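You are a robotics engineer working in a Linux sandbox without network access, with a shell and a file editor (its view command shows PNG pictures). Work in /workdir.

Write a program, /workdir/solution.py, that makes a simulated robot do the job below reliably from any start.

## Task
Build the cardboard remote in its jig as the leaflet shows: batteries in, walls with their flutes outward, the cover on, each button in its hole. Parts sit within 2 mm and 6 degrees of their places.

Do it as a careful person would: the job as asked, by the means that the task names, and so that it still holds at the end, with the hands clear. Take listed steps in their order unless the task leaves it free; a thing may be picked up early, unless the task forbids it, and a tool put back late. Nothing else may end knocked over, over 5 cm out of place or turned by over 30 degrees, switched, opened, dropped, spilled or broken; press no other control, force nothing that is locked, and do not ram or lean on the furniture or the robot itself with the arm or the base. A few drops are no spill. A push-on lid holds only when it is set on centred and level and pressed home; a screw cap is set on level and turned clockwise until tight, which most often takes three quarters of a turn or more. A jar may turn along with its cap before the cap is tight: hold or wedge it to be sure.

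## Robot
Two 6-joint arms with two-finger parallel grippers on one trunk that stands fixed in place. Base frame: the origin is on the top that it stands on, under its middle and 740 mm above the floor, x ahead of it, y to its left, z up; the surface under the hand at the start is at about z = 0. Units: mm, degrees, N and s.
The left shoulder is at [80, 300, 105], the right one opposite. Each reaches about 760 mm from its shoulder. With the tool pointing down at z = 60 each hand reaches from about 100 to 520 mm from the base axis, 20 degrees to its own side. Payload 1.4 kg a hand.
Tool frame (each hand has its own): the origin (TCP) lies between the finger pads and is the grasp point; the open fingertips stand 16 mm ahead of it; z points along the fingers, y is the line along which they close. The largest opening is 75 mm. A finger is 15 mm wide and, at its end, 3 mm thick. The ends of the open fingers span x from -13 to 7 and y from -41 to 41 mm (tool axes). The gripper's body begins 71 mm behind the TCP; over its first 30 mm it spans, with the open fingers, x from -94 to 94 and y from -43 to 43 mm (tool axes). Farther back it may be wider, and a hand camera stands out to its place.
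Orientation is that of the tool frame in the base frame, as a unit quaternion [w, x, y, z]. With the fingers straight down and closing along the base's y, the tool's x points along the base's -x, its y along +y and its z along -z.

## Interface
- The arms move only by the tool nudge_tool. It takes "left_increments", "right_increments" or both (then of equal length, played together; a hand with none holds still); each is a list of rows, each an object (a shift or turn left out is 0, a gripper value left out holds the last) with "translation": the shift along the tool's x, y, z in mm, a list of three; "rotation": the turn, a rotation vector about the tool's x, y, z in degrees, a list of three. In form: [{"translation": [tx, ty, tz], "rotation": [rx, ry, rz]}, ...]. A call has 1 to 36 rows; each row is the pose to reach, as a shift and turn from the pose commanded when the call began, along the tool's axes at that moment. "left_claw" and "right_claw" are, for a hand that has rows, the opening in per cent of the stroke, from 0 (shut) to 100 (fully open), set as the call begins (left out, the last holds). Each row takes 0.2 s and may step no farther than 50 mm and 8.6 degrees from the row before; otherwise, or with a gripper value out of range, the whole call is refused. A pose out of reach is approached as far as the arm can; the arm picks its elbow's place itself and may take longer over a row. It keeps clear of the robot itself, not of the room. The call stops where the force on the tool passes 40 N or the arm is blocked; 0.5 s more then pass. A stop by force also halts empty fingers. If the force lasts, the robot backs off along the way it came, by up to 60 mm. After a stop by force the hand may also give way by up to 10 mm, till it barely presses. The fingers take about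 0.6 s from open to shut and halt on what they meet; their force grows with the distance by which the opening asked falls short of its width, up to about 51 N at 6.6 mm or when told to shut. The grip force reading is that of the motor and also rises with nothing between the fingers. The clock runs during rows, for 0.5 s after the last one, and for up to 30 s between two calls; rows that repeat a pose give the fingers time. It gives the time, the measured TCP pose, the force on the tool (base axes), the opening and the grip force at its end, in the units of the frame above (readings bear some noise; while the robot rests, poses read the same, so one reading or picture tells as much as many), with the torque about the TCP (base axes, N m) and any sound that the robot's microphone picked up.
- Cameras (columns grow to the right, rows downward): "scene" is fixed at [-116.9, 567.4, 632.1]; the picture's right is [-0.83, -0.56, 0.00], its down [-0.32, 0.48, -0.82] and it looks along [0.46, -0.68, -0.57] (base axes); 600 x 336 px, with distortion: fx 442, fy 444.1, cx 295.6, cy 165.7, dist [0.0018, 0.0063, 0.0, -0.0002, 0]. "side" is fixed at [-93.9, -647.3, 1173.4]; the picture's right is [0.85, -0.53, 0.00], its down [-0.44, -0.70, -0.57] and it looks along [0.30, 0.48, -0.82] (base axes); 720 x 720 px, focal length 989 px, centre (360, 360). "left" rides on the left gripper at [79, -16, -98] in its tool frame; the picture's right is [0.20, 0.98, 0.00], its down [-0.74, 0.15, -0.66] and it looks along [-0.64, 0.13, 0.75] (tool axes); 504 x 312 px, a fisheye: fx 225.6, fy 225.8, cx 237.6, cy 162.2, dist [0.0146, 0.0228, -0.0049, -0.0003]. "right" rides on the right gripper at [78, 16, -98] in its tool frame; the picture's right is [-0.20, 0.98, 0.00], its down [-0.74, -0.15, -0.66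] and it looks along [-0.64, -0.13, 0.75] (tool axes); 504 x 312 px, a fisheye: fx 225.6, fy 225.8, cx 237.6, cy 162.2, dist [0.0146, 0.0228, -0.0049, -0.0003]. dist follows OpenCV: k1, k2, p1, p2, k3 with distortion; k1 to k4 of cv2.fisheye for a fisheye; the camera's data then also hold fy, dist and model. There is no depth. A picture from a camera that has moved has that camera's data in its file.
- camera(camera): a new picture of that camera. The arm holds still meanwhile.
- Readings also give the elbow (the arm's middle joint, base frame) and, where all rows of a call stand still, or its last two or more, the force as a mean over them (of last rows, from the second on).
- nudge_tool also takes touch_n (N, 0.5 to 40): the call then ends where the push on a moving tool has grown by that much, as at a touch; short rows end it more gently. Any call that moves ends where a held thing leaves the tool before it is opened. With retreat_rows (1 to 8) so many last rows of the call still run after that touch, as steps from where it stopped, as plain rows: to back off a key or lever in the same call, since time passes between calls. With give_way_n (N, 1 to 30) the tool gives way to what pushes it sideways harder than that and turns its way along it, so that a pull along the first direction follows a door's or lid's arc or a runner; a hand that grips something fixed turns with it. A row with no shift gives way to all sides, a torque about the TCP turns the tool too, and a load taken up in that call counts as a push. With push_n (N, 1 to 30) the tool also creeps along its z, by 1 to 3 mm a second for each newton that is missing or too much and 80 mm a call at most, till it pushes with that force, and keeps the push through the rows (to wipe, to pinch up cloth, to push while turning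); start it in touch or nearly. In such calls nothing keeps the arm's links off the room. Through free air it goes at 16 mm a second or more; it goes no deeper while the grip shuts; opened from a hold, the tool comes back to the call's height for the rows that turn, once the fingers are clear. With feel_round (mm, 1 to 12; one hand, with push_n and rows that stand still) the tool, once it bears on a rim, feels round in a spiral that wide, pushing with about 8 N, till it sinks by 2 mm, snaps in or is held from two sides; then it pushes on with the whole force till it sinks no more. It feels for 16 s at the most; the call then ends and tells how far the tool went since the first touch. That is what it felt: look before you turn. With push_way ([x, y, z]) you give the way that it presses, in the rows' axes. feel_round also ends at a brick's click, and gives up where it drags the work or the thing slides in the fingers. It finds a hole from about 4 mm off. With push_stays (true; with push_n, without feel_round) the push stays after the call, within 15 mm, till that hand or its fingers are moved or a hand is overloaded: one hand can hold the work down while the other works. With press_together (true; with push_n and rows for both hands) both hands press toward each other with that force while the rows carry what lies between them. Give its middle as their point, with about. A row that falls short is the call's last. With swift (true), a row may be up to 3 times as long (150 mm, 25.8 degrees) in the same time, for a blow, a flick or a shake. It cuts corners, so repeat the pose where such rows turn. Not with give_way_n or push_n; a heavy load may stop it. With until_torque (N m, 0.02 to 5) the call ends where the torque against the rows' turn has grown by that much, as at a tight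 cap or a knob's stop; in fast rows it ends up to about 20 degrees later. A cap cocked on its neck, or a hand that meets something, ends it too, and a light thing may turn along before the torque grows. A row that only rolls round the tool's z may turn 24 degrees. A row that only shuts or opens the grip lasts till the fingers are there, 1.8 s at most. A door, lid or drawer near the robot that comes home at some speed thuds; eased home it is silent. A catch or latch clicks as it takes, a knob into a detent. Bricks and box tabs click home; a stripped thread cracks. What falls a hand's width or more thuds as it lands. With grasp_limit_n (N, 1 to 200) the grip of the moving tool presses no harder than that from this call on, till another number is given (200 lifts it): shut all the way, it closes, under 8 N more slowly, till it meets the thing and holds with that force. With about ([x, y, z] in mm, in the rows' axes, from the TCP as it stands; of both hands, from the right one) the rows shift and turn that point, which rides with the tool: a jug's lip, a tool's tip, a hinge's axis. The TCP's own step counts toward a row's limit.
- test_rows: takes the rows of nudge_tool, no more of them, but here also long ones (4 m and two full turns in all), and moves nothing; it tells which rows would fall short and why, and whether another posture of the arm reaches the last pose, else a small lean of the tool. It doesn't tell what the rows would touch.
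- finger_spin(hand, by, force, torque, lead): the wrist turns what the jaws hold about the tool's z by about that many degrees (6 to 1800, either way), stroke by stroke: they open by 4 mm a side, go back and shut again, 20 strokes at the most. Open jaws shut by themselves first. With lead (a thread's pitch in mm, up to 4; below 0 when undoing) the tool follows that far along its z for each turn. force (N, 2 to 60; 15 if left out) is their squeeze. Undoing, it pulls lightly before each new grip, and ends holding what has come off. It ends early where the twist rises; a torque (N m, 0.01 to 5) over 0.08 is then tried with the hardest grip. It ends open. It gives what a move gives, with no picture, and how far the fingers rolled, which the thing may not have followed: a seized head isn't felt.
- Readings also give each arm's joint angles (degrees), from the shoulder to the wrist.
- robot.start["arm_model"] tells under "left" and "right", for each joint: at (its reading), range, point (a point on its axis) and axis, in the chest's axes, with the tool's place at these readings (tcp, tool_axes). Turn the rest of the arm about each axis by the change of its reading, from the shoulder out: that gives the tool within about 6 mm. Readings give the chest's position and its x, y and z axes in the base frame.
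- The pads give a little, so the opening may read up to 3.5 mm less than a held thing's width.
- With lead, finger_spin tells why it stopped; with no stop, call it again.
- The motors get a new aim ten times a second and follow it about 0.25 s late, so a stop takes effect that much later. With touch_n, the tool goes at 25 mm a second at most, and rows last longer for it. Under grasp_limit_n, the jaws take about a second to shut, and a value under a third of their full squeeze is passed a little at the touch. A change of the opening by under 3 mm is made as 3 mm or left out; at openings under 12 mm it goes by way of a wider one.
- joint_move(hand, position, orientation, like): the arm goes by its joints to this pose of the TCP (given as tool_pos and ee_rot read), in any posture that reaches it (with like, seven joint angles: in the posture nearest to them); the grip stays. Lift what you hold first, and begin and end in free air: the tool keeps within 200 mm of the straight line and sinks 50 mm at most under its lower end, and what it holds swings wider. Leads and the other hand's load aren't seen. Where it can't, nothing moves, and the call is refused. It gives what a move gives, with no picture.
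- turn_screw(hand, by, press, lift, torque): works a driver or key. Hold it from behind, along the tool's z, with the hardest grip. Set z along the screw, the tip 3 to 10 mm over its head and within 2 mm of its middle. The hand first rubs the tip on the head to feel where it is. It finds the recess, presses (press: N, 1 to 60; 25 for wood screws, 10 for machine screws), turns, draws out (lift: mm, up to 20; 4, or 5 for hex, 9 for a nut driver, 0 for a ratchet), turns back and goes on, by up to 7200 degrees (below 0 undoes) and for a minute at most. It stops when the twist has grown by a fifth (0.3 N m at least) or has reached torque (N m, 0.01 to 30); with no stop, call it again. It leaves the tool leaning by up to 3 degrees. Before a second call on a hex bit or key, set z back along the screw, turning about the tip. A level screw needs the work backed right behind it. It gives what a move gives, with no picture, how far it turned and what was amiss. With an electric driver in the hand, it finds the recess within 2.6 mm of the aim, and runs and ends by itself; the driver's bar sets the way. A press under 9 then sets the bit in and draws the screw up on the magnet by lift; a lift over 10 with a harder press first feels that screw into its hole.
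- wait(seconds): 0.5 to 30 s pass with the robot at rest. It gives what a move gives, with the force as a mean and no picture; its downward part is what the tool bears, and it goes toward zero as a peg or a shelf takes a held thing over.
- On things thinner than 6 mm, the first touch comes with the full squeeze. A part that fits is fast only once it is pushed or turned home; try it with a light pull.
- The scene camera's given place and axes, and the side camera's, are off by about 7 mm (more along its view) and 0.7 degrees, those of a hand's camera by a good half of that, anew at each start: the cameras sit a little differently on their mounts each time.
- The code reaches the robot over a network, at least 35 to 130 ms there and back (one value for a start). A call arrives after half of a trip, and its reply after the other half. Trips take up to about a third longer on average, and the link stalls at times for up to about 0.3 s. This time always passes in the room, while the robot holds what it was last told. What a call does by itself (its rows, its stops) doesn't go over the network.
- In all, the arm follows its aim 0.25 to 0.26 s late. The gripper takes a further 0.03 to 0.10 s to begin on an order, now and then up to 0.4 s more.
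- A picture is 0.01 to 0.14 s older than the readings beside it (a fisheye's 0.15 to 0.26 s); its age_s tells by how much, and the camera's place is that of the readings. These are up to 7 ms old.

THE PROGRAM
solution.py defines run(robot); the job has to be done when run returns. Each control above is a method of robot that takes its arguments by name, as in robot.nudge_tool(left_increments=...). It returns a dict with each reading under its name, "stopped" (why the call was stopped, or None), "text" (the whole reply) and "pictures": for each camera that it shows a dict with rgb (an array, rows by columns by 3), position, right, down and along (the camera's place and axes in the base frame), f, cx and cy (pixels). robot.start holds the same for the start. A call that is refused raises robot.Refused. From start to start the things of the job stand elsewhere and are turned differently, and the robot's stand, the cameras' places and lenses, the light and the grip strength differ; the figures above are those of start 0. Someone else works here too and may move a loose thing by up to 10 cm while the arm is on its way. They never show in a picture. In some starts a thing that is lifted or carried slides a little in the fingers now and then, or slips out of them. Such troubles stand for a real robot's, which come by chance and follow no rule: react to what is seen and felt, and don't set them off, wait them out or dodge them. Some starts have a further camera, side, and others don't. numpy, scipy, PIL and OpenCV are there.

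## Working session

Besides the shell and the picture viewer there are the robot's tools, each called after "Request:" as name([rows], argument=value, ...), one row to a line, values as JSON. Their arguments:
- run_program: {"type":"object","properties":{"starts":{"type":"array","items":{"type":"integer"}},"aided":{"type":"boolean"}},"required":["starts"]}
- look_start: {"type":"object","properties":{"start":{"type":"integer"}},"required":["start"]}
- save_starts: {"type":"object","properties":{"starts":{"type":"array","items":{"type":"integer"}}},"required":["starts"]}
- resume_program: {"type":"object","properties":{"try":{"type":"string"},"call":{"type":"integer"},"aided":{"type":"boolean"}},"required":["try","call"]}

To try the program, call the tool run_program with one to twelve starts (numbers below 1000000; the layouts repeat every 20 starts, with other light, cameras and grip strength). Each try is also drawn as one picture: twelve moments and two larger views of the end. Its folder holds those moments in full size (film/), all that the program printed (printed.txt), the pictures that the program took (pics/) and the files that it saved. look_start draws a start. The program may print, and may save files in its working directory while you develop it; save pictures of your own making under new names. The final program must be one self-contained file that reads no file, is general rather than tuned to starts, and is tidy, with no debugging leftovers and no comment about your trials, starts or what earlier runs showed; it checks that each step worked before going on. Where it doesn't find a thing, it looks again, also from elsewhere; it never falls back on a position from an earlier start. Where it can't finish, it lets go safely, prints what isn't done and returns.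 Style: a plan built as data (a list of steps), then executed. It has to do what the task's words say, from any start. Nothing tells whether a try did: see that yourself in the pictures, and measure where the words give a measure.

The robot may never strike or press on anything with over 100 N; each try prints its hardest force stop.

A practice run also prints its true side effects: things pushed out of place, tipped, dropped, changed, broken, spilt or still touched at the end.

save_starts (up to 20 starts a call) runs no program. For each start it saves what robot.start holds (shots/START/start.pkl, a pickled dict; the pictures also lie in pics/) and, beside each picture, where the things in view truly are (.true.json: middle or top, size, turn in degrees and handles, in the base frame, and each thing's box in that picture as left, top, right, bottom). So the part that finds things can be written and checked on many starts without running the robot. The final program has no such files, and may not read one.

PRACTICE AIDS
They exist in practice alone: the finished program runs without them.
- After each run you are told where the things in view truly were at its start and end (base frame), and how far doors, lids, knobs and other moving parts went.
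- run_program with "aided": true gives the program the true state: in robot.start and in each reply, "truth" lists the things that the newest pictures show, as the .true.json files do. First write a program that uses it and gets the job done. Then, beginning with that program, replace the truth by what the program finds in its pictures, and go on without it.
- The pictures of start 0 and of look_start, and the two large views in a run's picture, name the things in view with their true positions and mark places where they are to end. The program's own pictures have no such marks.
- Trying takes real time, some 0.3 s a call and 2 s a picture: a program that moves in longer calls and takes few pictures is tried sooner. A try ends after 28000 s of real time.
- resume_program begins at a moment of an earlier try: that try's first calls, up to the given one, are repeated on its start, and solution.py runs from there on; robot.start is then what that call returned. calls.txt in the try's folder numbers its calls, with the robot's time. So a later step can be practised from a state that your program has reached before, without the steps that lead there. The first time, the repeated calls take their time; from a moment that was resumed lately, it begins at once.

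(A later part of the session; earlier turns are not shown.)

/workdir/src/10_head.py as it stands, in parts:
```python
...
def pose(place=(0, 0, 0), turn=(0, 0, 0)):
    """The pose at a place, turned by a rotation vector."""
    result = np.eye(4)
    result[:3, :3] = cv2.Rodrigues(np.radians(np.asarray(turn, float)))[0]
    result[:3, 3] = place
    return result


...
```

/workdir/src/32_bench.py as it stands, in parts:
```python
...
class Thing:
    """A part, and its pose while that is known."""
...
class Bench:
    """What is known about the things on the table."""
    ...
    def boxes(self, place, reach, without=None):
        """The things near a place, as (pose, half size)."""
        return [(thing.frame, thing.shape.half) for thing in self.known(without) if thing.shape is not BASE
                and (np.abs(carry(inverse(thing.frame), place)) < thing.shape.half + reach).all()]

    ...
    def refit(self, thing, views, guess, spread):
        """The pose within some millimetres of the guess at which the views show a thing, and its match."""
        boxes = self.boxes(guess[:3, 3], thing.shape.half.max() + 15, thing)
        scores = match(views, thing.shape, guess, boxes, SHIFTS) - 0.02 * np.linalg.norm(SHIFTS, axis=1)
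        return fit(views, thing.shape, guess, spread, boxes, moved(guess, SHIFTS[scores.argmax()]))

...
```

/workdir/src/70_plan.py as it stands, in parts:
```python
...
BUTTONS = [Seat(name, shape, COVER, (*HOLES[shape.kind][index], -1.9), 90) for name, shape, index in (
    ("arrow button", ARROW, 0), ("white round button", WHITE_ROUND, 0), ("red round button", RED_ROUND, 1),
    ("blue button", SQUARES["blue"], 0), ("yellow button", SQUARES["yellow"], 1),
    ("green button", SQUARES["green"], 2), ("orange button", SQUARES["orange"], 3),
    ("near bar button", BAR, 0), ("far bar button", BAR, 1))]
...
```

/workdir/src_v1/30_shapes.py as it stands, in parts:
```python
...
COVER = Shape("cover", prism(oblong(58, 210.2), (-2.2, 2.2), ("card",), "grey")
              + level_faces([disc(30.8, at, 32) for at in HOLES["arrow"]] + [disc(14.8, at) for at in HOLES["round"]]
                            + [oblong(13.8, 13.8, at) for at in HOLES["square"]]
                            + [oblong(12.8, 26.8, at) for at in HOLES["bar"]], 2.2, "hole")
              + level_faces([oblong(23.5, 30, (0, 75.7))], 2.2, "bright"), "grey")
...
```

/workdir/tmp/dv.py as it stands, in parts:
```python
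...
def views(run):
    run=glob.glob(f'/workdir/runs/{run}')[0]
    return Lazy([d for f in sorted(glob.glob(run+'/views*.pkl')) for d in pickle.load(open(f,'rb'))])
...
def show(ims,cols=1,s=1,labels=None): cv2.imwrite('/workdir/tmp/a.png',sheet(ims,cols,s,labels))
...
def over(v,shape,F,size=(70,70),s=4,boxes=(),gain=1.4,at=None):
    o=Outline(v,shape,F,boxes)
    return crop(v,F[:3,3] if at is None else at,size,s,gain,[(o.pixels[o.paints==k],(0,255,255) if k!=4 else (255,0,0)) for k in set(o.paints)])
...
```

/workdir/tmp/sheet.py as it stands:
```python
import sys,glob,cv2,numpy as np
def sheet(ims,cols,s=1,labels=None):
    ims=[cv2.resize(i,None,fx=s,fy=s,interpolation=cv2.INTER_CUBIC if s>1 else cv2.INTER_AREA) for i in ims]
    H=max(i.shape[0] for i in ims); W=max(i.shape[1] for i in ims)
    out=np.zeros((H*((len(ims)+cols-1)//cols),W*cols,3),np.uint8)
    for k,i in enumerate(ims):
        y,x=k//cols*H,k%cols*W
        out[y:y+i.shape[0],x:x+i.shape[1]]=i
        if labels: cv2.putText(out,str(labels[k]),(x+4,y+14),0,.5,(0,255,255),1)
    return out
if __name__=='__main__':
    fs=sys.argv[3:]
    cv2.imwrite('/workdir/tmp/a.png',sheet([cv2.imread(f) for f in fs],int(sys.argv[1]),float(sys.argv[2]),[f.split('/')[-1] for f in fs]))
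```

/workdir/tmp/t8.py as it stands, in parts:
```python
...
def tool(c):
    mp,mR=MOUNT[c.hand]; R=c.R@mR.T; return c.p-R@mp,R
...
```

```bash
cd /workdir && cat src/60_job.py; cat exp/e6.py
```

```text
# ---------------------------------------------------------------- the job

class Seat(NamedTuple):
    """Where a part belongs, in the frame of the base or of the cover."""
    name: str
    shape: Shape
    on: Shape
    place: tuple
    yaw: float


# Where the left hand looks from (x, y, z, heading); the right hand mirrors it.
SURVEY = [(-60, 300, 110, 0), (-60, 130, 100, 0), (-20, 120, 100, -90), (110, 200, 100, -90), (90, 280, 100, 0),
          (50, 280, 100, -90), (-30, 350, 100, -80), (-90, 290, 100, -80), (-70, 300, 100, 70)]
OUTSKIRTS = [(-70, 410, 110, 0), (90, 410, 110, 0), (170, 300, 110, 0), (110, 60, 110, 0), (-140, 30, 110, -70),
             (-160, 140, 110, -90)]
# Sideways offsets at which a part that has caught on a rim is tried again.
PROBES = [(0.0, 0.0)] * 2 + [(0.55 * k ** 0.5 * np.cos(2.4 * k), 0.55 * k ** 0.5 * np.sin(2.4 * k)) for k in range(1, 9)]
# Two sides from which placed parts are looked at; for each, the camera's possible offsets from right above.
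SIDES = ([(-50, 25), (-50, -25)], [(20, 45), (20, -45), (0, 50), (0, -50)])


class Job:
    """The actions that the plan is made of."""

    def __init__(self, robot, shapes):
        self.arms = [Arm(robot, "right"), Arm(robot, "left")]
        self.bench = Bench([Thing(shape) for shape in sorted([BASE, *shapes], key=lambda shape: -shape.half.max())])
        self.working = None
        self.filled = {}

    # -- looking

    def use(self, arm):
        """Moves the other arm out of the way."""
        if self.working not in (None, arm):
            self.working.travel(self.working.true_base() @ tool_pose((230, self.working.side * 340, 110), 0))
        self.working = arm

    def look_from(self, arm, tool, wide=False):
        """The view with the tool at this pose, in a list; none if the arm does not get there."""
        self.use(arm)
        try:
            arm.travel(tool, 0)
        except Trouble:
            return []
        return [arm.look(wide=wide)]

    def views_from(self, stations, arm):
        views, planner = [], Planner(self.arms, self.bench)
        for x, y, z, yaw in stations:
            for nearer, lean in itertools.product((0, 15, 30, 45, 60), (0, 10, 20)):
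                tool = tool_pose((x - nearer, arm.side * y, z - nearer / 4), arm.side * yaw, lean)
                if arm.angles_for(tool) is not None and not planner.is_cramped(arm, tool):
                    views += self.look_from(arm, tool, wide=True)
                    break
        return views

    def view_from(self, place, offsets):
        """A close view of a place with the camera at one of these offsets from right above it, in a list; or none."""
        choices = []
        for arm, offset, yaw, lean in itertools.product(self.arms, offsets, range(-120, 121, 30), (0, 10, 20, 30)):
            sight = np.array([*offset[:2], 155.0])
            tool = tool_pose(place + sight, yaw, lean) @ pose(-arm.mount[:3, 3])
            ahead, aside = np.degrees(np.arcsin(unit(sight) @ tool[:3, :2]))
            if -8 < ahead < 22 and abs(aside) < 35:
                cost = lean + 0.05 * abs(yaw) + 0.5 * abs(ahead - 10) + 30 * (arm is not self.working)
                choices.append((cost, arm, tool))
        planner = Planner(self.arms, self.bench)
        for _, arm, tool in sorted(choices, key=lambda choice: choice[0]):
            if planner.is_free(None, raised(tool, -8), 0) and planner.strain(arm, raised(tool, -25)) < np.inf:
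                if not planner.is_cramped(arm, tool):
                    return self.look_from(arm, tool)
        return []

    def views_of(self, place):
        """Close views of a place from three sides."""
        return [view for offset in ((-55, 0), (20, -50), (20, 50)) for view in self.view_from(place, [offset])]

    def find(self, thing, place=None):
        """Finds a thing anew: around a place, then all over the table. What is found is checked from near by."""
        for stations in ([], SURVEY, SURVEY + OUTSKIRTS, SURVEY[::-1] + OUTSKIRTS)[place is None:]:
            views = [view for arm in self.arms for view in self.views_from(stations, arm)] or self.views_of(place)
            others = [other for other in self.bench.things if stations and not other.seated]
            self.bench.search(others or [thing], views)
            if thing.frame is not None and (stations or np.linalg.norm(thing.frame[:3, 3] - place) > 30):
                self.bench.search([thing], self.views_of(thing.frame[:3, 3]))
            say('find', thing.shape.kind, len(stations), brief(thing.frame), TRACE[-3:])  # dev
            if thing.frame is not None:
                return
        raise Trouble("it is nowhere to be seen")

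    def follow(self, thing, view):
        """Checks that a thing is still where it was, and corrects its pose. A wall seen edge on tells too little."""
        if thing.shape.kind != "wall":
            spread = np.minimum(self.bench.freedom(thing, thing.frame), (3, 3, 0.05, 0.3, 0.3, 10))
            frame, score = self.bench.refit(thing, [view], thing.frame, spread)
            say('follow', gap(frame, thing.frame), round(score, 2), view.on_grid)  # dev
            if score < 0.2:
                raise Trouble("it is no longer where it was")
            thing.frame = frame

    def watch(self, transfer, held, seat):
        """Looks with the thing in hand: the tool's pose, and that of the cover if the seat is in it, are known anew."""
        _, thing, arm, width, _, _ = transfer
        view = arm.look(loaded=thing.frame is not None)
        thing.frame = arm.tool @ held
        if arm.width < max(width - 3.5, 1.5):
            raise Trouble("it slipped out of the fingers")
        if seat and seat.on is COVER:
            cover = self.bench.first(COVER)
            frame, score = self.bench.refit(cover, [view], cover.frame, (2, 2, 0.05, 0.05, 0.05, 1))
            say('cover', gap(frame, self.seat_pose(LID)), round(score, 2))  # dev
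            cover.frame = frame if score > 0.35 else cover.frame

    # -- handling

    def pick(self, transfer):
        """Shuts the fingers on a thing, and returns its pose in the tool's frame."""
        _, thing, arm, width, take, _ = transfer
        grip, planner = inverse(thing.frame) @ take, Planner(self.arms, self.bench)
        opening = next((width + room for room in (20, 14, 10) if planner.is_free(thing, take, width + room + 3)), width + 7)
        self.use(arm)
        arm.arrive(raised(take, 24), opening=opening)
        self.follow(thing, arm.look())
        bias = np.zeros(3)
        for allowed in (1.3, 1.3, 1.6, 2.0, 2.4):
            arm.creep(moved(thing.frame @ grip, -bias), 3, 10)
            self.follow(thing, arm.look())
            miss = gap(arm.tool, thing.frame @ grip)[:3]
            say('at', gap(arm.tool, thing.frame @ grip))  # dev
            if np.linalg.norm(miss * (1, 1, 0.8)) < allowed:
                break
            bias += 0.4 * np.clip(miss, -3, 3)
        else:
            raise Trouble("the fingers do not get down to it")
        arm.set_fingers(0, HANDLING[thing.shape.kind].force)
        view = arm.look(loaded=True)
        say('shut', arm.width, width, gap(arm.tool, thing.frame @ grip))  # dev
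        if not max(width - 3.5, 1.5) < arm.width < width + 1.5:
            raise Trouble("the fingers did not get it")
        off = inverse(view.tool) @ thing.frame @ grip
        held = pose(off[:3, 3] * (1, 0, 1), turn_of(off) * (0, 1, 0)) @ inverse(grip)
        spread = np.kron(np.eye(2), view.tool[:3, :3]) * (2, 0.1, 0.02, 0.2, 0.04, 0.3)
        frame, score = self.bench.refit(thing, [view], view.tool @ held, spread)
        say('inhand0', gap(inverse(view.tool) @ frame, held), round(score, 2))  # dev
        return inverse(view.tool) @ frame if thing.shape.kind != "wall" and score > 0.3 else held

    def bring(self, transfer, held, height):
        """Carries a thing to so high over its goal."""
        _, thing, arm, _, _, goal = transfer
        arm.play(arm.shaking(arm.line(raised(thing.frame @ inverse(held), 10), 2.5), 0))
        thing.frame = None
        arm.arrive(raised(goal @ inverse(held), height), 20)

    def insert(self, transfer, held, seat, rims):
        """Lowers the held part past each rim and home; where it catches, lifts it and tries beside."""
        arm, carrier = transfer.arm, self.bench.first(seat.on)
        home = inverse(carrier.frame) @ transfer.goal @ inverse(held)
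        probes, bias = list(PROBES), np.zeros(2)
        self.watch(transfer, held, seat)
        say('brought', gap(arm.tool, carrier.frame @ home), 'inhand', arm.width)  # dev
        for level in [rim - 4 for rim in rims] + [-3.0] * (seat.on is BASE):
            probe = np.zeros(2)
            while True:
                aim = moved(carrier.frame @ home, (*(probe - bias), 0))
                over = arm.line(raised(aim, min(gap(arm.tool, aim)[2] + 2, level + 6.5) if level > 0 else level), 1.0)
                arm.play(arm.shaking(over + arm.line(raised(aim, level), 0.5, over[-1]), 4))
                self.watch(transfer, held, seat)
                for depth in (15, 40) if level < 0 else ():
                    if 1.0 < gap(arm.tool, aim)[2] < HANDLING[seat.shape.kind].rim - 0.7:
                        arm.creep(raised(aim, -depth), 2, 2)
                        arm.creep(raised(aim, level), 4, 2)
                        self.watch(transfer, held, seat)
                        say('pushed', depth)  # dev
                off = gap(arm.tool, aim)
                say('lower', level, probe, bias, gap(arm.tool, carrier.frame @ home))  # dev
                if off[2] < max(level + 2.2, 1.4):
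                    break
                arm.creep(raised(aim, off[2] + 2.5), 2, 0)
                if not probes:
                    raise Trouble("it does not go in")
                bias = 0.8 * bias + 0.4 * np.clip(off[:2] - bias, -1.5, 1.5)
                probe = np.array(probes.pop(0))
        if seat.on is COVER:
            carrier.frame = moved(carrier.frame, np.clip(gap(self.seat_pose(LID), carrier.frame)[:3], -2, 2))
        arm.creep(raised(carrier.frame @ home, HANDLING[seat.shape.kind].release), 1.5, 6)

    def centre(self, arm, thing, goal):
        """Shifts the held cover, which has some play on the walls, to the middle."""
        for _ in range(6):
            frame, score = self.bench.refit(thing, [arm.look(loaded=True)], goal, (2, 2, 0.1, 0.1, 0.1, 1))
            off = gap(goal, frame) * (1, 1, 0, 0, 0, 1)
            say('centre', off, score)  # dev
            if np.linalg.norm(off * (1, 1, 0, 0, 0, 1.2)) < 0.5 or score < 0.35:
                return
            arm.creep(moved(arm.tool_at(arm.aim), 0.7 * off[:3], 0.7 * off[3:]), 1, 8)

    def release(self, arm, opening):
        """Opens the fingers, a little at first so that they do not flick the thing away, and lifts the hand."""
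        if opening > arm.width + 6.5:
            arm.set_fingers(arm.width + 3.3)
        arm.set_fingers(max(opening, arm.width))
        arm.rise(22)

    def move(self, transfer, seat=None):
        """Carries out a transfer: into a seat, or else onto the mat. What does not get there is put back."""
        _, thing, arm, width, take, goal = transfer
        rims = [16.0] * (thing.shape is SHORT_WALL) + [HANDLING[thing.shape.kind].rim] if seat else [2.0]
        say('====', seat.name if seat else 'relay', arm.hand, round(transfer.cost), 'from', brief(thing.frame), 'to', brief(goal), 'lean', round(lean_of(take)), 'yaw', round(heading(-take[:3, 0])))  # dev
        held = self.pick(transfer)
        origin = thing.frame @ inverse(held)
        try:
            if thing.seated:
                rims = []
                arm.creep(raised(goal @ inverse(held), 1.5), 1, 2)
            else:
                self.bring(transfer, held, rims[0] + 6)
            if seat:
                self.insert(transfer, held, seat, rims)
            else:
                self.watch(transfer, held, seat)
                arm.creep(goal @ inverse(held), 1)
        except Trouble:
            if arm.width > max(width - 3.5, 1.5) and not thing.seated:
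                arm.arrive(raised(origin, 12), 20)
                arm.look()
                arm.creep(origin, 0.7)
            raise
        if seat is LID:
            self.centre(arm, thing, goal)
        self.release(arm, width + (4.5 if seat and seat.on is COVER else 9))
        thing.frame = min(self.goals(seat), key=lambda at: np.linalg.norm(gap(at, goal))) if seat else goal

    # -- checking

    def seat_pose(self, seat):
        return self.bench.first(seat.on).frame @ pose(seat.place, (0, 0, seat.yaw))

    def measure(self, seat, views):
        """The pose of a placed part as these views show it, and its gap from the seat; None if it does not show."""
        thing = self.filled[seat]
        goal = min(self.goals(seat), key=lambda goal: np.linalg.norm(gap(goal, thing.frame)[3:]))
        spread = {"battery": (1, 1, 1, 1, 0.1, 1), "cover": (3, 3, 1, 1, 1, 1),
                  "round": (0.3, 0.3, 2, 1, 1, 0.1)}.get(seat.shape.kind, (0.3, 0.3, 2, 1, 1, 3))
        boxes = self.bench.boxes(goal[:3, 3], 120, thing) + self.bench.stands[:2]
        fits = [self.bench.refit(thing, views, raised(goal, height), spread) if seat is LID
                else fit(views, seat.shape, raised(goal, height), spread, boxes) for height in (0, 4, 8, 13)]
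        frame, score = max(fits, key=lambda found: found[1] - 0.005 * found[0][2, 3])
        say('measure', seat.name, gap(frame, goal), round(score, 2))  # dev
        return (frame, gap(frame, goal)) if score > 0.28 else (None, np.full(6, np.inf))

    def wall_lean(self, seat):
        """How far a placed wall's top is out from where it belongs, by its outer edge as seen from over the inside."""
        goal, covered = self.seat_pose(seat), self.bench.first(COVER).seated
        inward, along = goal[:3, 1] * (4 if covered else 45), goal[:3, 0]
        outward = np.arange(-7, 11, 0.25)
        xs, ys = np.meshgrid(np.linspace(-0.4, 0.4, 21) * seat.shape.half[0], -1.5 - outward)
        for view in self.view_from(goal[:3, 3], [inward + step * along for step in (0, -30, 30, -70, 70)]):
            pixels = view.project(carry(goal, np.dstack([xs, ys, np.full(xs.shape, 8.0)])))
            card = np.median(sum(paint_at(view, pixels, PAINTS.index(paint)) for paint in ("card", "red")), axis=1)
            fall = card[:-8] - card[8:]
            lean = outward[4:-4][fall.argmax()]
            say('lean', seat.name, lean, round(float(fall.max()), 2), ''.join(str(int(c * 9.9)) for c in card[::2]), view.eye.round())  # dev
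            if covered:
                return lean if lean > 4.5 and fall.max() > 0.3 else 0.0
            return lean if fall.max() > 0.25 else np.inf
        return 0.0

    # -- putting right

    def straighten(self, seat):
        """Takes a leaning wall between the fingers, which stands it up, and presses it down."""
        thing = self.filled[seat]
        thing.frame = self.seat_pose(seat)
        transfer = Planner(self.arms, self.bench).best([thing], [thing.frame])
        if transfer is None:
            raise Trouble("no hand gets to it")
        _, _, arm, width, take, _ = transfer
        self.use(arm)
        arm.arrive(raised(take, 16), opening=width + 20)
        arm.look()
        arm.creep(raised(take, 2), 2, 10)
        for opening in (width + 10, width + 4):
            arm.set_fingers(opening)
        arm.set_fingers(0, HANDLING["wall"].force)
        thing.seated = arm.width > width - 2
        arm.creep(raised(take, -4), 1, 0)
        arm.creep(raised(take, 2), 1.5, 10)
        self.release(arm, width + 9)

    def poke(self, start, end, headings):
        """Moves the shut fingertips from one point to another and back."""
        planner = Planner(self.arms, self.bench)
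        tools = [(lean, arm, tool_pose(start, yaw, lean) @ pose((-lean / 6, 0, -TIP)))
                 for lean, arm, yaw in itertools.product((0, 15, 30), self.arms, headings)]
        _, arm, tool = min(tools, key=lambda choice: choice[0] + planner.strain(*choice[1:]))
        self.use(arm)
        arm.arrive(raised(tool, 16), opening=0)
        arm.look()
        arm.creep(tool, 3, 0)
        arm.creep(moved(tool, end - start), 1, 4)
        arm.creep(tool, 3, 0)
        arm.rise(22)

    def press(self, seat):
        """Presses down a part that stands proud."""
        thing = self.filled[seat]
        top = thing.frame[:3, 3] + UP * seat.shape.half[2]
        self.poke(top + 8 * UP, top + UP * (gap(self.seat_pose(seat), thing.frame)[2] - 8), (0, 90, -90))

    def tuck(self, seat):
        """Pushes a wall that leans out from under the cover back in, from where it falls upright."""
        start, end = carry(self.seat_pose(seat), [(0, -22, 1.5), (0, -7.5, 1.5)])
        self.poke(start, end, (seat.yaw, seat.yaw + 180))

    def goals(self, seat):
        period = max(seat.shape.period, 30)
        return [self.seat_pose(seat) @ pose(turn=(0, 0, yaw)) for yaw in range(0, 360, period)]

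    # -- the plan's actions

    def survey(self):
        """Finds the jig and all parts."""
        views = []
        for arm in self.arms:
            self.use(arm)
            arm.find_itself()
            views += self.views_from(SURVEY, arm)
        base = self.bench.first(BASE)
        base.frame, score = fit(views, BASE, pose((0, 0, BASE_Z)), (3, 3, 0.01, 0.01, 0.01, 2))
        base.seated = True
        if score < LIKELY:
            raise Trouble("the base is not in the jig")
        self.bench.note_leaflet(views)
        say('leaflet', self.bench.leaflet, brief(base.frame))  # dev
        self.bench.search([thing for thing in self.bench.things if not thing.seated], views)
        self.bench.note_stands()
        for thing in self.bench.things: say('found', thing.shape.kind, PAINTS[thing.shape.colour], brief(thing.frame), round(thing.score, 2))  # dev

    def choose(self, things, seat, relayed):
        """The next transfer toward a seat, and whether it ends there. An awkward one is split in two."""
        planner = Planner(self.arms, self.bench)
        direct = planner.best(things, self.goals(seat), 0, HANDLING[seat.shape.kind].release)
        if direct and (relayed or direct.cost < 60 or seat.on is BASE):
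            return direct, True
        relay = planner.relay(direct.thing if direct else things[0])
        return (direct, True) if direct and not (relay and relay.cost < direct.cost - 20) else (relay, False)

    def place(self, seat):
        """Puts a part into its seat, standing it up or bringing it nearer first if need be."""
        things = [thing for thing in self.bench.things if thing.shape is seat.shape and not thing.seated]
        relayed = False
        for _ in range(9):
            if all(thing.frame is None for thing in things):
                self.find(things[0])
            known = [thing for thing in things if thing.frame is not None]
            transfer, direct = self.choose(known, seat, relayed)
            if transfer is None:
                say('no transfer', brief(known[0].frame))  # dev
                self.find(known[0], known[0].frame[:3, 3])
                continue
            _, thing, arm, width, _, goal = transfer
            try:
                self.move(transfer, seat if direct else None)
                relayed, done = not direct, direct
            except Trouble as trouble:
                print(f"The {seat.name}: {trouble}; looking again.")
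                say('TROUBLE', trouble)  # dev
                thing.failed.append(transfer)
                self.release(arm, width + 7)
                done = False
            place = np.r_[carry(arm.tool, (0, 0, TIP))[:2], 18]
            self.filled[seat] = thing
            if done or (direct and np.linalg.norm(place - goal[:3, 3]) < 40 and self.fell_in(seat, goal)):
                thing.seated = True
                return
            self.find(thing, place)
        raise Trouble("it could not be put in")

    def fell_in(self, seat, goal):
        """Whether a part that was lost over its seat shows there."""
        self.filled[seat].frame = goal
        if seat.shape.kind == "wall":
            return self.wall_lean(seat) < np.inf
        return self.measure(seat, self.views_of(goal[:3, 3]))[1][2] < 3

    def check(self, seats):
        """Looks at placed parts, and puts right what does not sit well."""
        for slack in (0, 0, 0.3, 0.5, 0.6, 0.6):
            views = [view for y, offsets in itertools.product((60, -50), SIDES)
                     if any(seat.shape.kind != "wall" and abs(seat.place[1] - y) < 80 for seat in seats)
                     for view in self.view_from(np.array([0, y, 25.0]), offsets)]
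            faulty = [seat for seat in seats if not self.sits_well(seat, views, slack)]
            if not faulty:
                return
            for seat in sorted(faulty, key=lambda seat: seat is LID):
                print(f"The {seat.name} does not sit well; putting it right.")
                self.mend(seat)
        raise Trouble("not sitting well: " + ", ".join(seat.name for seat in faulty))

    def sits_well(self, seat, views, slack):
        """Whether a part sits well. Its pose is noted, and whether it counts as seated at all."""
        if seat.shape.kind == "wall":
            return abs(self.wall_lean(seat)) < 1.8 + slack
        thing = self.filled[seat]
        thing.frame, off = self.measure(seat, views)
        aside, tilt = np.linalg.norm(off[:2]) + np.radians(abs(off[5])) * 0.7 * seat.shape.half.max(), np.linalg.norm(off[3:5])
        if aside < (1.0 if seat is LID else 1.8) + slack and off[2] < 1.8 + slack and max(tilt, abs(off[5])) < 5:
            thing.frame = moved(thing.frame, -off[:3] * UP, -off[3:] * (1, 1, 0))
            return True
        buttoned = any(other.on is COVER and self.filled[other].seated for other in self.filled)
        thing.seated = (off[2] < 1.8 or buttoned) if seat is LID else 1 < off[2] < 9 and aside < 2
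        return False

    def mend(self, seat):
        """Puts right a part that does not sit well."""
        thing = self.filled[seat]
        say('MEND', seat.name, thing.seated)  # dev
        try:
            if seat.shape.kind == "wall":
                (self.tuck if self.bench.first(COVER).seated else self.straighten)(seat)
            elif thing.seated and seat is LID:
                thing.frame = self.seat_pose(seat) if thing.frame is None else thing.frame
                for transfer in filter(None, [Planner(self.arms, self.bench).best([thing], self.goals(seat))]):
                    self.move(transfer, seat)
            elif thing.seated:
                self.press(seat)
        except Trouble as trouble:
            print(f"The {seat.name}: {trouble}.")
            say('TROUBLE', trouble)  # dev
            self.release(self.working, self.working.width + 9)
        if not thing.seated:
            if seat.shape.kind == "wall" or thing.frame is None:
                self.find(thing, self.seat_pose(seat)[:3, 3])
            self.place(seat)

    def withdraw(self):
        self.use(None)


def assembled(robot):
    job=Job(robot,[s.shape for s in BATTERIES+WALLS+[LID]+BUTTONS])
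    for arm in job.arms: arm.take_aim()
    for arm in job.arms: job.use(arm); arm.find_itself(); job.views_from(SURVEY[1:3],arm)
    b=job.bench.first(BASE); b.frame=pose((0,0,BASE_Z)); b.seated=True
    for s in BATTERIES+WALLS+[LID]+BUTTONS:
        t=next(t for t in job.bench.things if t.shape is s.shape and not t.seated); t.frame=job.seat_pose(s); t.seated=True; job.filled[s]=t
    return job
def _run(robot):
    job=assembled(robot); cover=job.filled[LID]; goal=job.seat_pose(LID); mode=[0]
    def rel(self,arm,opening):
        def at(): return gap(job.bench.refit(cover,[arm.look(loaded=True)],goal,(3,3,.1,.1,.1,1))[0],goal)[[0,1,5]]
        a=at()
        if mode[0]==2: arm.set_fingers(0,2); arm.set_fingers(arm.width+3.3)
        if mode[0]==1: arm.set_fingers(arm.width+3.3)
        arm.set_fingers(opening); b=at(); arm.rise(22); c=at(); say('REL',mode[0],a,b-a,c-b); mode[1:]=[c]
    Job.release=rel
    for k in range(18):
        mode[0]=k%3; job.mend(LID); c=mode[1]; cover.frame=moved(goal,(c[0],c[1],0),(0,0,c[2]))
    job.check([LID]+WALLS+BUTTONS)
```

```bash
cd /workdir && ls runs/017_start109 | head -20; grep -E "REL|centre|follow" runs/017_start109/say.txt | head -120; cat tmp/t34.py; cat tmp/sub.py
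```

```text
calls.txt
film
film.png
log.pkl
pics
printed.txt
say.txt
solution.py
views00.pkl
views01.pkl
views02.pkl
views03.pkl
views04.pkl
views05.pkl
[26 v4 t958] follow [-0.3  -0.92 -0.02 -0.07  0.23  0.05] 0.5 True
[28 v5 t963] follow [ 0.02 -0.07 -0.02 -0.04  0.12 -0.01] 0.46 True
[30 v6 t967] follow [ 0.03  0.03 -0.02 -0.07  0.08 -0.  ] 0.48 True
[38 v10 t977] centre [ 0.21 -0.46  0.    0.   -0.   -0.07] 0.43385267707394704
[40 v11 t980] centre [-0.43 -2.74 -0.    0.    0.   -0.06] 0.47399219161035006
[42 v12 t984] centre [0.18 1.52 0.   0.   0.   0.  ] 0.44848942383280865
[44 v13 t987] centre [-0.2   0.09  0.    0.   -0.   -0.06] 0.4059573196408561
[49 v16 t990] REL 0 [ 0.21 -0.12  0.05] [ 4.18  0.11 -0.13] [-0.03 -0.06  0.03]
[51 v17 t995] follow [-0.11  0.13  0.03 -0.03 -0.2  -0.02] 0.36 True
[53 v18 t1000] follow [-0.03  0.06  0.07 -0.18 -0.48 -0.09] 0.33 True
[61 v22 t1011] centre [ 0.12  0.02 -0.    0.    0.   -0.16] 0.4385840245251238
[67 v25 t1016] REL 1 [-0.13  0.01  0.16] [-0.02 -2.92  0.07] [-0.01  2.69 -0.11]
[69 v26 t1021] follow [-0.05  0.02 -0.02 -0.07  0.19  0.05] 0.52 True
[71 v27 t1026] follow [ 0.08 -0.06 -0.02  0.    0.17 -0.03] 0.47 True
[79 v31 t1036] centre [ 0.15  0.82 -0.   -0.    0.   -0.16] 0.44786587353276974
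[81 v32 t1039] centre [-0.41 -1.61 -0.    0.    0.   -0.1 ] 0.4244293718682689
[83 v33 t1042] centre [-0.1   1.62 -0.   -0.   -0.    0.  ] 0.47220763639021845
[85 v34 t1046] centre [ 0.22  1.67 -0.   -0.    0.   -0.09] 0.4545651992126102
[87 v35 t1049] centre [ 0.19  0.58 -0.   -0.   -0.    0.15] 0.4616347717739093
[89 v36 t1052] centre [-0.26  1.33 -0.    0.    0.    0.02] 0.41686415620428724
[97 v39 t1061] REL 2 [-0.12 -0.38 -0.11] [-0.14  0.38  0.04] [-0.03 -0.3  -0.02]
[99 v40 t1065] follow [-0.   -0.42  0.04  0.93 -0.05  0.13] 0.53 True
[101 v41 t1070] follow [ 0.01  1.02  0.06 -0.41 -0.12 -0.07] 0.58 True
[109 v45 t1081] centre [-0.28  0.01 -0.    0.    0.   -0.06] 0.45847691233116356
[114 v48 t1085] REL 0 [ 0.28 -0.02  0.06] [-0.07  0.26 -0.02] [ 0.   -0.29 -0.01]
[116 v49 t1089] follow [-0.03 -0.74  0.02  0.46 -0.11  0.03] 0.48 True
[118 v50 t1094] follow [ 0.04  0.97  0.05  0.   -0.01  0.02] 0.55 True
[126 v54 t1105] centre [-0.66 -0.46 -0.   -0.   -0.   -0.03] 0.49659050955271866
[128 v55 t1108] centre [ 0.3  -0.38 -0.    0.    0.   -0.03] 0.48563523551395227
[134 v58 t1112] REL 1 [-0.27  3.21  0.02] [-0.1  -0.02 -0.01] [ 0.   -2.88  0.08]
[136 v59 t1117] follow [-0.04 -0.58  0.03  0.78  0.01  0.09] 0.54 True
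[138 v60 t1122] follow [ 0.02  3.11  0.03 -0.61 -0.06 -0.14] 0.58 True
[140 v61 t1126] follow [ 0.03  0.33 -0.01 -0.11  0.06 -0.03] 0.55 True
[148 v65 t1137] centre [ 0.04  1.65 -0.   -0.   -0.   -0.19] 0.4297855696834172
[150 v66 t1140] centre [ 0.64 -1.98 -0.    0.   -0.   -0.04] 0.46576330865511273
[152 v67 t1143] centre [ 0.45 -0.42  0.    0.   -0.   -0.04] 0.37032548623465195
[154 v68 t1146] centre [-0.51 -0.34  0.    0.   -0.    0.1 ] 0.4581812804194927
[156 v69 t1149] centre [ 0.24  0.46 -0.    0.    0.    0.01] 0.4706513304825538
[158 v70 t1152] centre [ 0.11  0.09 -0.    0.    0.    0.08] 0.4444829339519115
[165 v73 t1159] REL 2 [-0.1  -0.08 -0.06] [ 0.23 -0.14 -0.71] [-0.01 -0.04  0.02]
[167 v74 t1164] follow [-0.01 -0.01 -0.01 -0.04  0.12  0.02] 0.53 True
[169 v75 t1169] follow [ 0.03 -0.03 -0.   -0.06  0.1  -0.04] 0.5 True
[177 v79 t1180] centre [ 0.65 -0.19 -0.    0.    0.   -0.11] 0.471706693207467
[179 v80 t1183] centre [ 0.06 -0.47 -0.    0.    0.   -0.06] 0.47053278394754283
[184 v83 t1187] REL 0 [-0.04  0.48  0.05] [-0.05 -0.21 -0.02] [-0.01 -0.05  0.  ]
[186 v84 t1191] follow [-0.    0.06 -0.02 -0.08  0.31 -0.  ] 0.48 True
[188 v85 t1196] follow [ 0.01 -2.89  0.03  0.3  -0.06  0.09] 0.5 True
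[190 v86 t1200] follow [ 0.01  0.1   0.04  0.17 -0.11  0.01] 0.51 True
[198 v90 t1211] centre [ 0.31 -0.34 -0.    0.    0.    0.06] 0.4766777466956434
[204 v93 t1215] REL 1 [-0.31  0.32 -0.06] [ 0.05  0.06 -0.03] [-0.03 -0.12  0.07]
[206 v94 t1220] follow [ 0.   -0.57  0.04  0.8  -0.06  0.08] 0.51 True
[208 v95 t1225] follow [ 0.03  3.22  0.03 -0.58 -0.04 -0.1 ] 0.55 True
[210 v96 t1228] follow [ 0.01  0.22  0.01 -0.08  0.11 -0.04] 0.55 True
[212 v97 t1232] follow [ 0.02  0.28 -0.01 -0.11  0.12 -0.  ] 0.49 True
[220 v101 t1243] centre [ 0.1  -0.4  -0.    0.    0.   -0.15] 0.42958460981110436
[227 v104 t1250] REL 2 [-0.1   0.53  0.15] [ 0.09 -0.45 -0.1 ] [-0.01 -0.06  0.01]
[229 v105 t1255] follow [-0.    0.07 -0.03 -0.1   0.22  0.02] 0.49 True
[231 v106 t1260] follow [ 0.02 -0.12 -0.03 -0.03  0.09 -0.03] 0.49 True
[239 v110 t1270] centre [ 0.64 -0.44  0.    0.    0.   -0.14] 0.4317492241964933
[241 v111 t1273] centre [-0.42  1.83 -0.   -0.   -0.   -0.26] 0.44739922301442936
[243 v112 t1276] centre [ 0.04  1.5  -0.   -0.   -0.    0.17] 0.47642701445177454
[245 v113 t1280] centre [-0.31  0.31 -0.   -0.    0.   -0.17] 0.4431571037779474
[250 v116 t1283] REL 0 [ 0.28 -0.34  0.18] [ 0.03 -0.01 -0.07] [ 0.03 -0.49 -0.03]
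[252 v117 t1288] follow [-0.07 -0.38  0.04  0.97 -0.09  0.15] 0.42 True
[254 v118 t1293] follow [ 0.    1.26  0.06 -0.39 -0.28 -0.05] 0.53 True
[256 v119 t1296] follow [-0.01 -0.35  0.05  0.1   0.09  0.03] 0.5 True
[258 v120 t1300] follow [ 0.    0.08  0.04 -0.07 -0.01 -0.02] 0.52 True
[266 v124 t1310] centre [-0.49 -2.    0.   -0.   -0.   -0.01] 0.487427098710711
[268 v125 t1313] centre [ 0.21 -1.86 -0.   -0.    0.   -0.02] 0.47933410910208857
[270 v126 t1317] centre [-0.17  0.01 -0.    0.    0.   -0.11] 0.46516825350392443
[276 v129 t1321] REL 1 [0.17 0.04 0.1 ] [-0.07  0.04  0.01] [-0.02 -0.32 -0.  ]
[278 v130 t1326] follow [-0.04 -0.58  0.03  0.7  -0.09  0.08] 0.49 True
[280 v131 t1331] follow [ 0.03  0.99  0.05 -0.15 -0.19 -0.03] 0.54 True
[282 v132 t1334] follow [-0.01 -0.11  0.04 -0.   -0.08 -0.01] 0.53 True
[284 v133 t1338] follow [-0.01 -0.23  0.04  0.16  0.09  0.05] 0.54 True
[286 v134 t1341] follow [ 0.    0.13  0.04 -0.11  0.04 -0.03] 0.54 True
[294 v138 t1352] centre [-0.14 -3.96 -0.    0.    0.    0.04] 0.42686957932433
[296 v139 t1356] centre [ 0.55 -0.2  -0.    0.    0.   -0.13] 0.4602179471114495
[298 v140 t1359] centre [-0.68 -1.52 -0.    0.    0.    0.18] 0.5602785924041027
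[300 v141 t1362] centre [ 0.18  1.09 -0.    0.    0.   -0.01] 0.46653380628822555
[302 v142 t1365] centre [-0.48 -0.42  0.    0.   -0.   -0.14] 0.4229887895327519
[304 v143 t1368] centre [ 0.12  0.09  0.    0.   -0.    0.1 ] 0.42494707614425914
[311 v146 t1375] REL 2 [-0.13 -0.15 -0.1 ] [-0.02 -0.01  0.02] [-0.03 -0.03  0.  ]
[313 v147 t1380] follow [ 0.    0.04 -0.02 -0.04  0.28  0.02] 0.51 True
[315 v148 t1384] follow [-0.02 -0.06 -0.02 -0.08  0.02 -0.03] 0.48 True
[323 v152 t1395] centre [ 0.09  0.26 -0.    0.    0.    0.01] 0.4480841086912754
[328 v155 t1399] REL 0 [-0.08 -0.27 -0.01] [ 4.23 -0.05 -0.11] [0.03 0.08 0.03]
[330 v156 t1404] follow [-0.01  0.01  0.01  0.02 -0.1   0.03] 0.39 True
[332 v157 t1409] follow [-0.02  0.11  0.04 -0.21 -0.42 -0.1 ] 0.34 True
[334 v158 t1412] follow [-0.03 -3.17  0.05  0.38 -0.3   0.16] 0.37 True
[336 v159 t1416] follow [-0.11 -0.07  0.07 -0.03 -0.45  0.  ] 0.36 True
[338 v160 t1419] follow [-0.04 -0.2   0.04  0.04 -0.19 -0.02] 0.35 True
[346 v164 t1430] centre [-0.87  1.65 -0.   -0.   -0.   -0.17] 0.5071973046073923
[348 v165 t1433] centre [-0.38  1.78 -0.   -0.   -0.    0.16] 0.4809548577264832
[350 v166 t1437] centre [-0.25  1.5  -0.   -0.    0.    0.34] 0.4693152797200827
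[352 v167 t1440] centre [-0.2  -3.76 -0.   -0.   -0.   -0.05] 0.43684884283430575
[354 v168 t1443] centre [-0.24  0.8  -0.   -0.   -0.   -0.16] 0.4887999838602961
[356 v169 t1446] centre [ 0.61  0.84 -0.   -0.    0.    0.04] 0.48692902415523753
[363 v172 t1454] REL 1 [-0.69  2.08 -0.11] [ 0.04 -3.46  0.17] [ 0.   -0.15 -0.02]
[365 v173 t1458] follow [-0.   -0.75  0.04  1.06  0.    0.15] 0.52 True
[367 v174 t1463] follow [ 0.01  1.09  0.05 -0.59 -0.09 -0.13] 0.53 True
[369 v175 t1467] follow [-0.02 -0.23  0.04  0.07  0.05  0.03] 0.54 True
[377 v179 t1478] centre [-0.52 -0.01 -0.   -0.   -0.    0.08] 0.5308784486910753
[379 v180 t1481] centre [-0.82 -3.27 -0.    0.    0.    0.01] 0.4941147900041727
[381 v181 t1484] centre [ 0.54  1.14 -0.   -0.    0.   -0.06] 0.49136356674071263
[383 v182 t1487] centre [ 0.13  0.11 -0.   -0.    0.   -0.15] 0.4850418549243386
[390 v185 t1494] REL 2 [-0.12 -0.08  0.14] [-0.23  0.1  -0.14] [ 0.01 -0.36  0.  ]
[392 v186 t1498] follow [-0.02 -0.6   0.04  0.88 -0.06  0.12] 0.51 True
[394 v187 t1504] follow [-0.01  1.07  0.05 -0.36 -0.17 -0.05] 0.55 True
[396 v188 t1507] follow [-0.01 -0.24  0.05  0.12  0.01  0.01] 0.57 True
[404 v192 t1518] centre [-0.31 -1.93 -0.   -0.    0.    0.06] 0.4185996358165694
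[406 v193 t1521] centre [-0.46  0.79 -0.   -0.    0.   -0.01] 0.519886967663552
[408 v194 t1524] centre [-0.14  0.18 -0.   -0.    0.    0.09] 0.4751255099341948
[413 v197 t1528] REL 0 [ 0.14 -0.18 -0.09] [-0.08  0.24 -0.02] [-0.01 -0.58 -0.04]
[415 v198 t1532] follow [-0.03 -0.27  0.04  0.96 -0.1   0.15] 0.52 True
[417 v199 t1537] follow [ 0.02  1.04  0.05 -0.37 -0.17 -0.03] 0.57 True
[419 v200 t1541] follow [ 0.   -0.21  0.05  0.09  0.05  0.01] 0.56 True
[427 v204 t1552] centre [-0.22 -1.68 -0.   -0.   -0.   -0.11] 0.4543139986239247
[429 v205 t1555] centre [-0.28 -0.16 -0.   -0.    0.    0.01] 0.4373037413391992
[435 v208 t1560] REL 1 [ 0.28  0.12 -0.01] [-0.03  0.12 -0.01] [ 0.01 -0.18  0.05]
from dv import *
import re
from res import JJ
for R in sys.argv[1:]:
    V=views('012_start'+R); S=open(f'/workdir/runs/012_start{R}/say.txt').read().split('\n'); L=pickle.load(open(f'/workdir/runs/012_start{R}/log.pkl','rb')); J=JJ[int(R)%20]
    cover=Thing(COVER); cover.frame=pose((0,0,32.9)); B=Bench([cover]); seat=None; n=0
    for l in S:
        if 'measure cover' in l: print(re.sub(' +',' ',l))
        if '====' in l:
            if seat: t=Thing(seat.shape); t.frame=cover.frame@pose(seat.place,(0,0,90)); B.things.append(t)
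            seat=next((s for s in BUTTONS if s.name in l),None)
        if ' brought ' in l and seat and n<12:
            n+=1; v=V[int(re.match(r'\[\d+ v(\d+)',l).group(1))]
            t=Thing(seat.shape); t.frame=raised(cover.frame@pose(seat.place,(0,0,90)),20); B.things.append(t)
            F,sc=B.refit(cover,[v],cover.frame,(2,2,0.05,0.05,0.05,1)); B.things.pop()
            T=[np.array(t['centre'])-J for t in L[v.call-1][2]['truth'] if 'cover' in t['name']]
            print(R,seat.name[:10],F[:2,3],round(heading(F[:3,0]),2),round(sc,2),'hole',(F@pose(seat.place))[:2,3]-seat.place[:2],T)
def sub(f,pairs):
    f='/workdir/'+f; s=open(f).read()
    for a,b in pairs:
        assert s.count(a)==1,(f,a[:60],s.count(a)); s=s.replace(a,b)
    open(f,'w').write(s)
def between(f,a,b,new):
    f='/workdir/'+f; s=open(f).read(); i=s.index(a); j=s.index(b,i) if b else len(s)
    open(f,'w').write(s[:i]+new+s[j:])
```

```bash
cd /workdir && cat tmp/dv.py tmp/sv.py; cat tmp/res.py
```

```text
import sys,glob,pickle,os
sys.path.insert(0,'/workdir/tmp')
from sheet import sheet
for f in sorted(glob.glob('/workdir/src/*.py')): exec(compile(open(f).read(),f,'exec'),globals())
np.set_printoptions(precision=2,suppress=True,linewidth=200)
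PIC=dict(f=225.6,fy=225.8,cx=237.6,cy=162.2,dist=[0.0146,0.0228,-0.0049,-0.0003])
def mkview(d):
    v=View(dict(PIC,rgb=cv2.imdecode(d['png'],1)),d['frame'])
    for k in d:
        if k!='png': setattr(v,k,d[k])
    v.clear=clear_of_hand(v,v.tool,v.width); return v
class Lazy:
    def __init__(s,D): s.D=D; s.c={}
    def __len__(s): return len(s.D)
    def __getitem__(s,i):
        if i not in s.c:
            if len(s.c)>60: s.c.clear()
            s.c[i]=mkview(s.D[i])
        return s.c[i]
def views(run):
    run=glob.glob(f'/workdir/runs/{run}')[0]
    return Lazy([d for f in sorted(glob.glob(run+'/views*.pkl')) for d in pickle.load(open(f,'rb'))])
def oldviews(f):
    sys.path.insert(0,'/workdir/exp'); out=[]
    for c in pickle.load(open(f,'rb')):
        T=np.eye(4); T[:3,:3]=c.R; T[:3,3]=c.p; v=View(dict(PIC,rgb=c.rgb),T); v.hand=c.hand; v.tool=T@inverse(MOUNTS[c.hand]); v.width=c.read[c.hand+'_gripper_width']; v.clear=clear_of_hand(v,v.tool,v.width); out.append(v)
    return out
def plane(v,o,eu,ev,u0,u1,v0,v1,res,tick=10,gain=1.3):
    us=np.arange(u0,u1,res*np.sign(u1-u0)); vs=np.arange(v0,v1,res*np.sign(v1-v0)); U,V=np.meshgrid(us,vs)
    uv=v.project(np.array(o)+U[...,None]*np.array(eu)+V[...,None]*np.array(ev)).astype(np.float32)
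    im=cv2.convertScaleAbs(cv2.remap(v.rgb,uv[...,0],uv[...,1],cv2.INTER_CUBIC)[...,::-1].clip(0),alpha=gain)
    tu=[t for t in range(-1000,1000,tick) if min(u0,u1)<t<max(u0,u1)]; tv=[t for t in range(-1000,1000,tick) if min(v0,v1)<t<max(v0,v1)]
    for u in tu:
        a=int(round(abs(u-u0)/res)); cv2.putText(im,str(u),(a-10,10),0,.35,(0,255,255))
        for w in tv: cv2.circle(im,(a,int(round(abs(w-v0)/res))),1,(255,255,0),-1)
    for w in tv: cv2.putText(im,str(w),(0,int(abs(w-v0)/res)+4),0,.35,(0,255,255))
    return im
def top(v,z,x0,x1,y0,y1,res,**k): return plane(v,(0,0,z),(0,1,0),(1,0,0),y1,y0,x1,x0,res,**k)
def crop(v,P,size=(100,100),s=4,gain=1.3,marks=()):
    c=np.round(v.project(P)); im=cv2.getRectSubPix(v.rgb,(size[0]+1,size[1]+1),tuple(c))
    im=cv2.convertScaleAbs(cv2.resize(im,None,fx=s,fy=s,interpolation=cv2.INTER_CUBIC)[...,::-1].clip(0),alpha=gain)
    for pts,col in marks:
        for p in pts: cv2.circle(im,tuple(np.round((p-c+np.array(size)/2+.5)*s-.5).astype(int)),0,col,-1)
    return im
def show(ims,cols=1,s=1,labels=None): cv2.imwrite('/workdir/tmp/a.png',sheet(ims,cols,s,labels))
def truth(run,call=None):
    """kit-frame truth of all things as last seen up to that call"""
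    L=pickle.load(open(glob.glob(f'/workdir/runs/{run}')[0]+'/log.pkl','rb')); J=None; T=[]
    for n,k,r in L[:call]:
        for t in r.get('truth') or []:
            if J is None and 'cover' in t['name']: J=np.r_[np.array(t['centre'][:2])-(65,-235),0]
            if not any(u['name']==t['name'] and np.abs(np.array(u['centre'])-t['centre']).max()<3 for u in T): T.append(t)
    return [dict(t,p=np.array(t['centre'])-J) for t in T]
PCOL=dict(mat=(60,90,20),card=(90,150,200),red=(0,0,255),orange=(0,140,255),yellow=(0,255,255),green=(0,255,0),blue=(255,60,0),grey=(230,230,230),bright=(255,0,255),dim=(255,0,255),hole=(255,255,0))
def classim(v): return np.tensordot(paint_maps(v)[:8],np.array([PCOL[p] for p in PAINTS[:8]]),(0,0)).astype(np.uint8)
def over(v,shape,F,size=(70,70),s=4,boxes=(),gain=1.4,at=None):
    o=Outline(v,shape,F,boxes)
    return crop(v,F[:3,3] if at is None else at,size,s,gain,[(o.pixels[o.paints==k],(0,255,255) if k!=4 else (255,0,0)) for k in set(o.paints)])
def say(*a): print(*a)
def brief(F): return None if F is None else f'{F[:3,3].round(1)} yaw {heading(F[:3,0]):.0f} tilt {tilt_of(F):.0f}'
from dv import *
# sv.py run cols scale idx...
C=views(sys.argv[1]); I=[int(i) for i in sys.argv[4:]]
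show([cv2.convertScaleAbs(C[i].rgb[...,::-1],alpha=1.2) for i in I],int(sys.argv[2]),float(sys.argv[3]),labels=I)
import sys,glob,pickle,re,numpy as np
# res.py RUNPREFIX : verdict per start from the aided truth + events
SE={'long wall':[(24.3,0,19.7,90),(-24.3,0,19.7,-90)],'short wall':[(0,-100.3,19.7,0),(0,100.3,19.7,180)],'battery':[(10.3,69.5,19.7,None),(-10.3,69.5,19.7,None)],'keypad cover':[(0,0,30.4,-90)],'arrow button':[(0,-51,31,0)],'round button':[(-11,-80.2,31,None),(11,-80.2,31,None)],'square button':[(x,y,31,0) for x in(-11,11) for y in(1,-20)],'bar button':[(-11,29,31,90),(11,29,31,90)]}
JJ={}
for j,ks in {(289,-55):[14],(339,-55):[3],(339,-5):[5,9,10,12,13,15],(339,145):[7],(389,-55):[0,11,17],(389,45):[2,6,8],(389,95):[1,4,16,18],(389,145):[19]}.items():
    for k in ks: JJ[k]=np.array([*j,0.])
if __name__=='__main__':
  for R in sorted(glob.glob(f'/workdir/runs/{sys.argv[1]}*')):
    J=JJ[int(R.split('start')[1])%20]; S=open(R+'/say.txt').read().split('\n'); L=pickle.load(open(R+'/log.pkl','rb'))
    Ts=[r['truth'] for n,k,r in L if r.get('truth') and n=='camera'][-8:]; bad=[]; worst=0
    for n,seats in SE.items():
        for s in seats:
            c=[(np.linalg.norm(np.array(t['centre'])-J-s[:3]),t) for T in Ts[::-1] for t in T if t['name']==n]; c=[x for x in c if x[0]<9]
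            if not c: bad+=[n+'?']*(n!='battery'); continue
            d,t=c[0]; per=90 if n[:2] in('ar','sq') else 180 if n[:3]=='bar' else 360; worst=max(worst,d)
            if d>2 or (n!='battery' and t['tilt']>5) or (s[3] is not None and abs((t['yaw']-s[3]+per/2)%per-per/2)>5): bad.append(f"{n} {np.array(t['centre'])-J} y{t['yaw']} t{t['tilt']}")
    print(R.split('/')[-1],S[-2][:32],'lowers',sum(' lower ' in l for l in S),'pushed',sum('pushed' in l for l in S),*(('worst',round(worst,1),'BAD' if bad else 'OK',bad[:5]) if Ts else ()))
    for l in [l for l in S if re.search('TROUBLE|MEND|REPLY|no transfer|Error| find |relay|SLID',l)][:int(sys.argv[2]) if len(sys.argv)>2 else 8]: print('     ',re.sub(' +',' ',l)[:170])
```

```bash
cd /workdir/tmp && cat > t40.py <<'E'
from dv import *
V=views('017_start109')
cover=Thing(COVER); cover.frame=pose((0,0,32.9)); B=Bench([cover])
for s in BUTTONS:
    t=Thing(s.shape); t.frame=cover.frame@pose(s.place,(0,0,90)); t.seated=True; B.things.append(t)
ims=[]
for i in (10,11,59,60):
    v=V[i]; F,sc=B.refit(cover,[v],cover.frame,(2,2,.1,.1,.1,1)); print(i,F[:3,3],sc, v.tool[:3,3])
    ims.append(over(v,COVER,F,(300,220),2,B.boxes(F[:3,3],120,cover),at=(0,0,33)))
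show(ims,2)
E
python t40.py
```

```text
10 [-0.21  0.46 32.85] 0.43385267707394704 [-0.24  1.02 42.59]
11 [ 0.43  2.74 33.43] 0.47399219161035006 [ 0.15  1.24 44.36]
59 [-0.4  -0.27 32.92] 0.5162479990302928 [-0.48  0.53 66.83]
60 [-0.36  3.32 32.93] 0.5611555225904733 [ 0.02  0.29 43.27]
```

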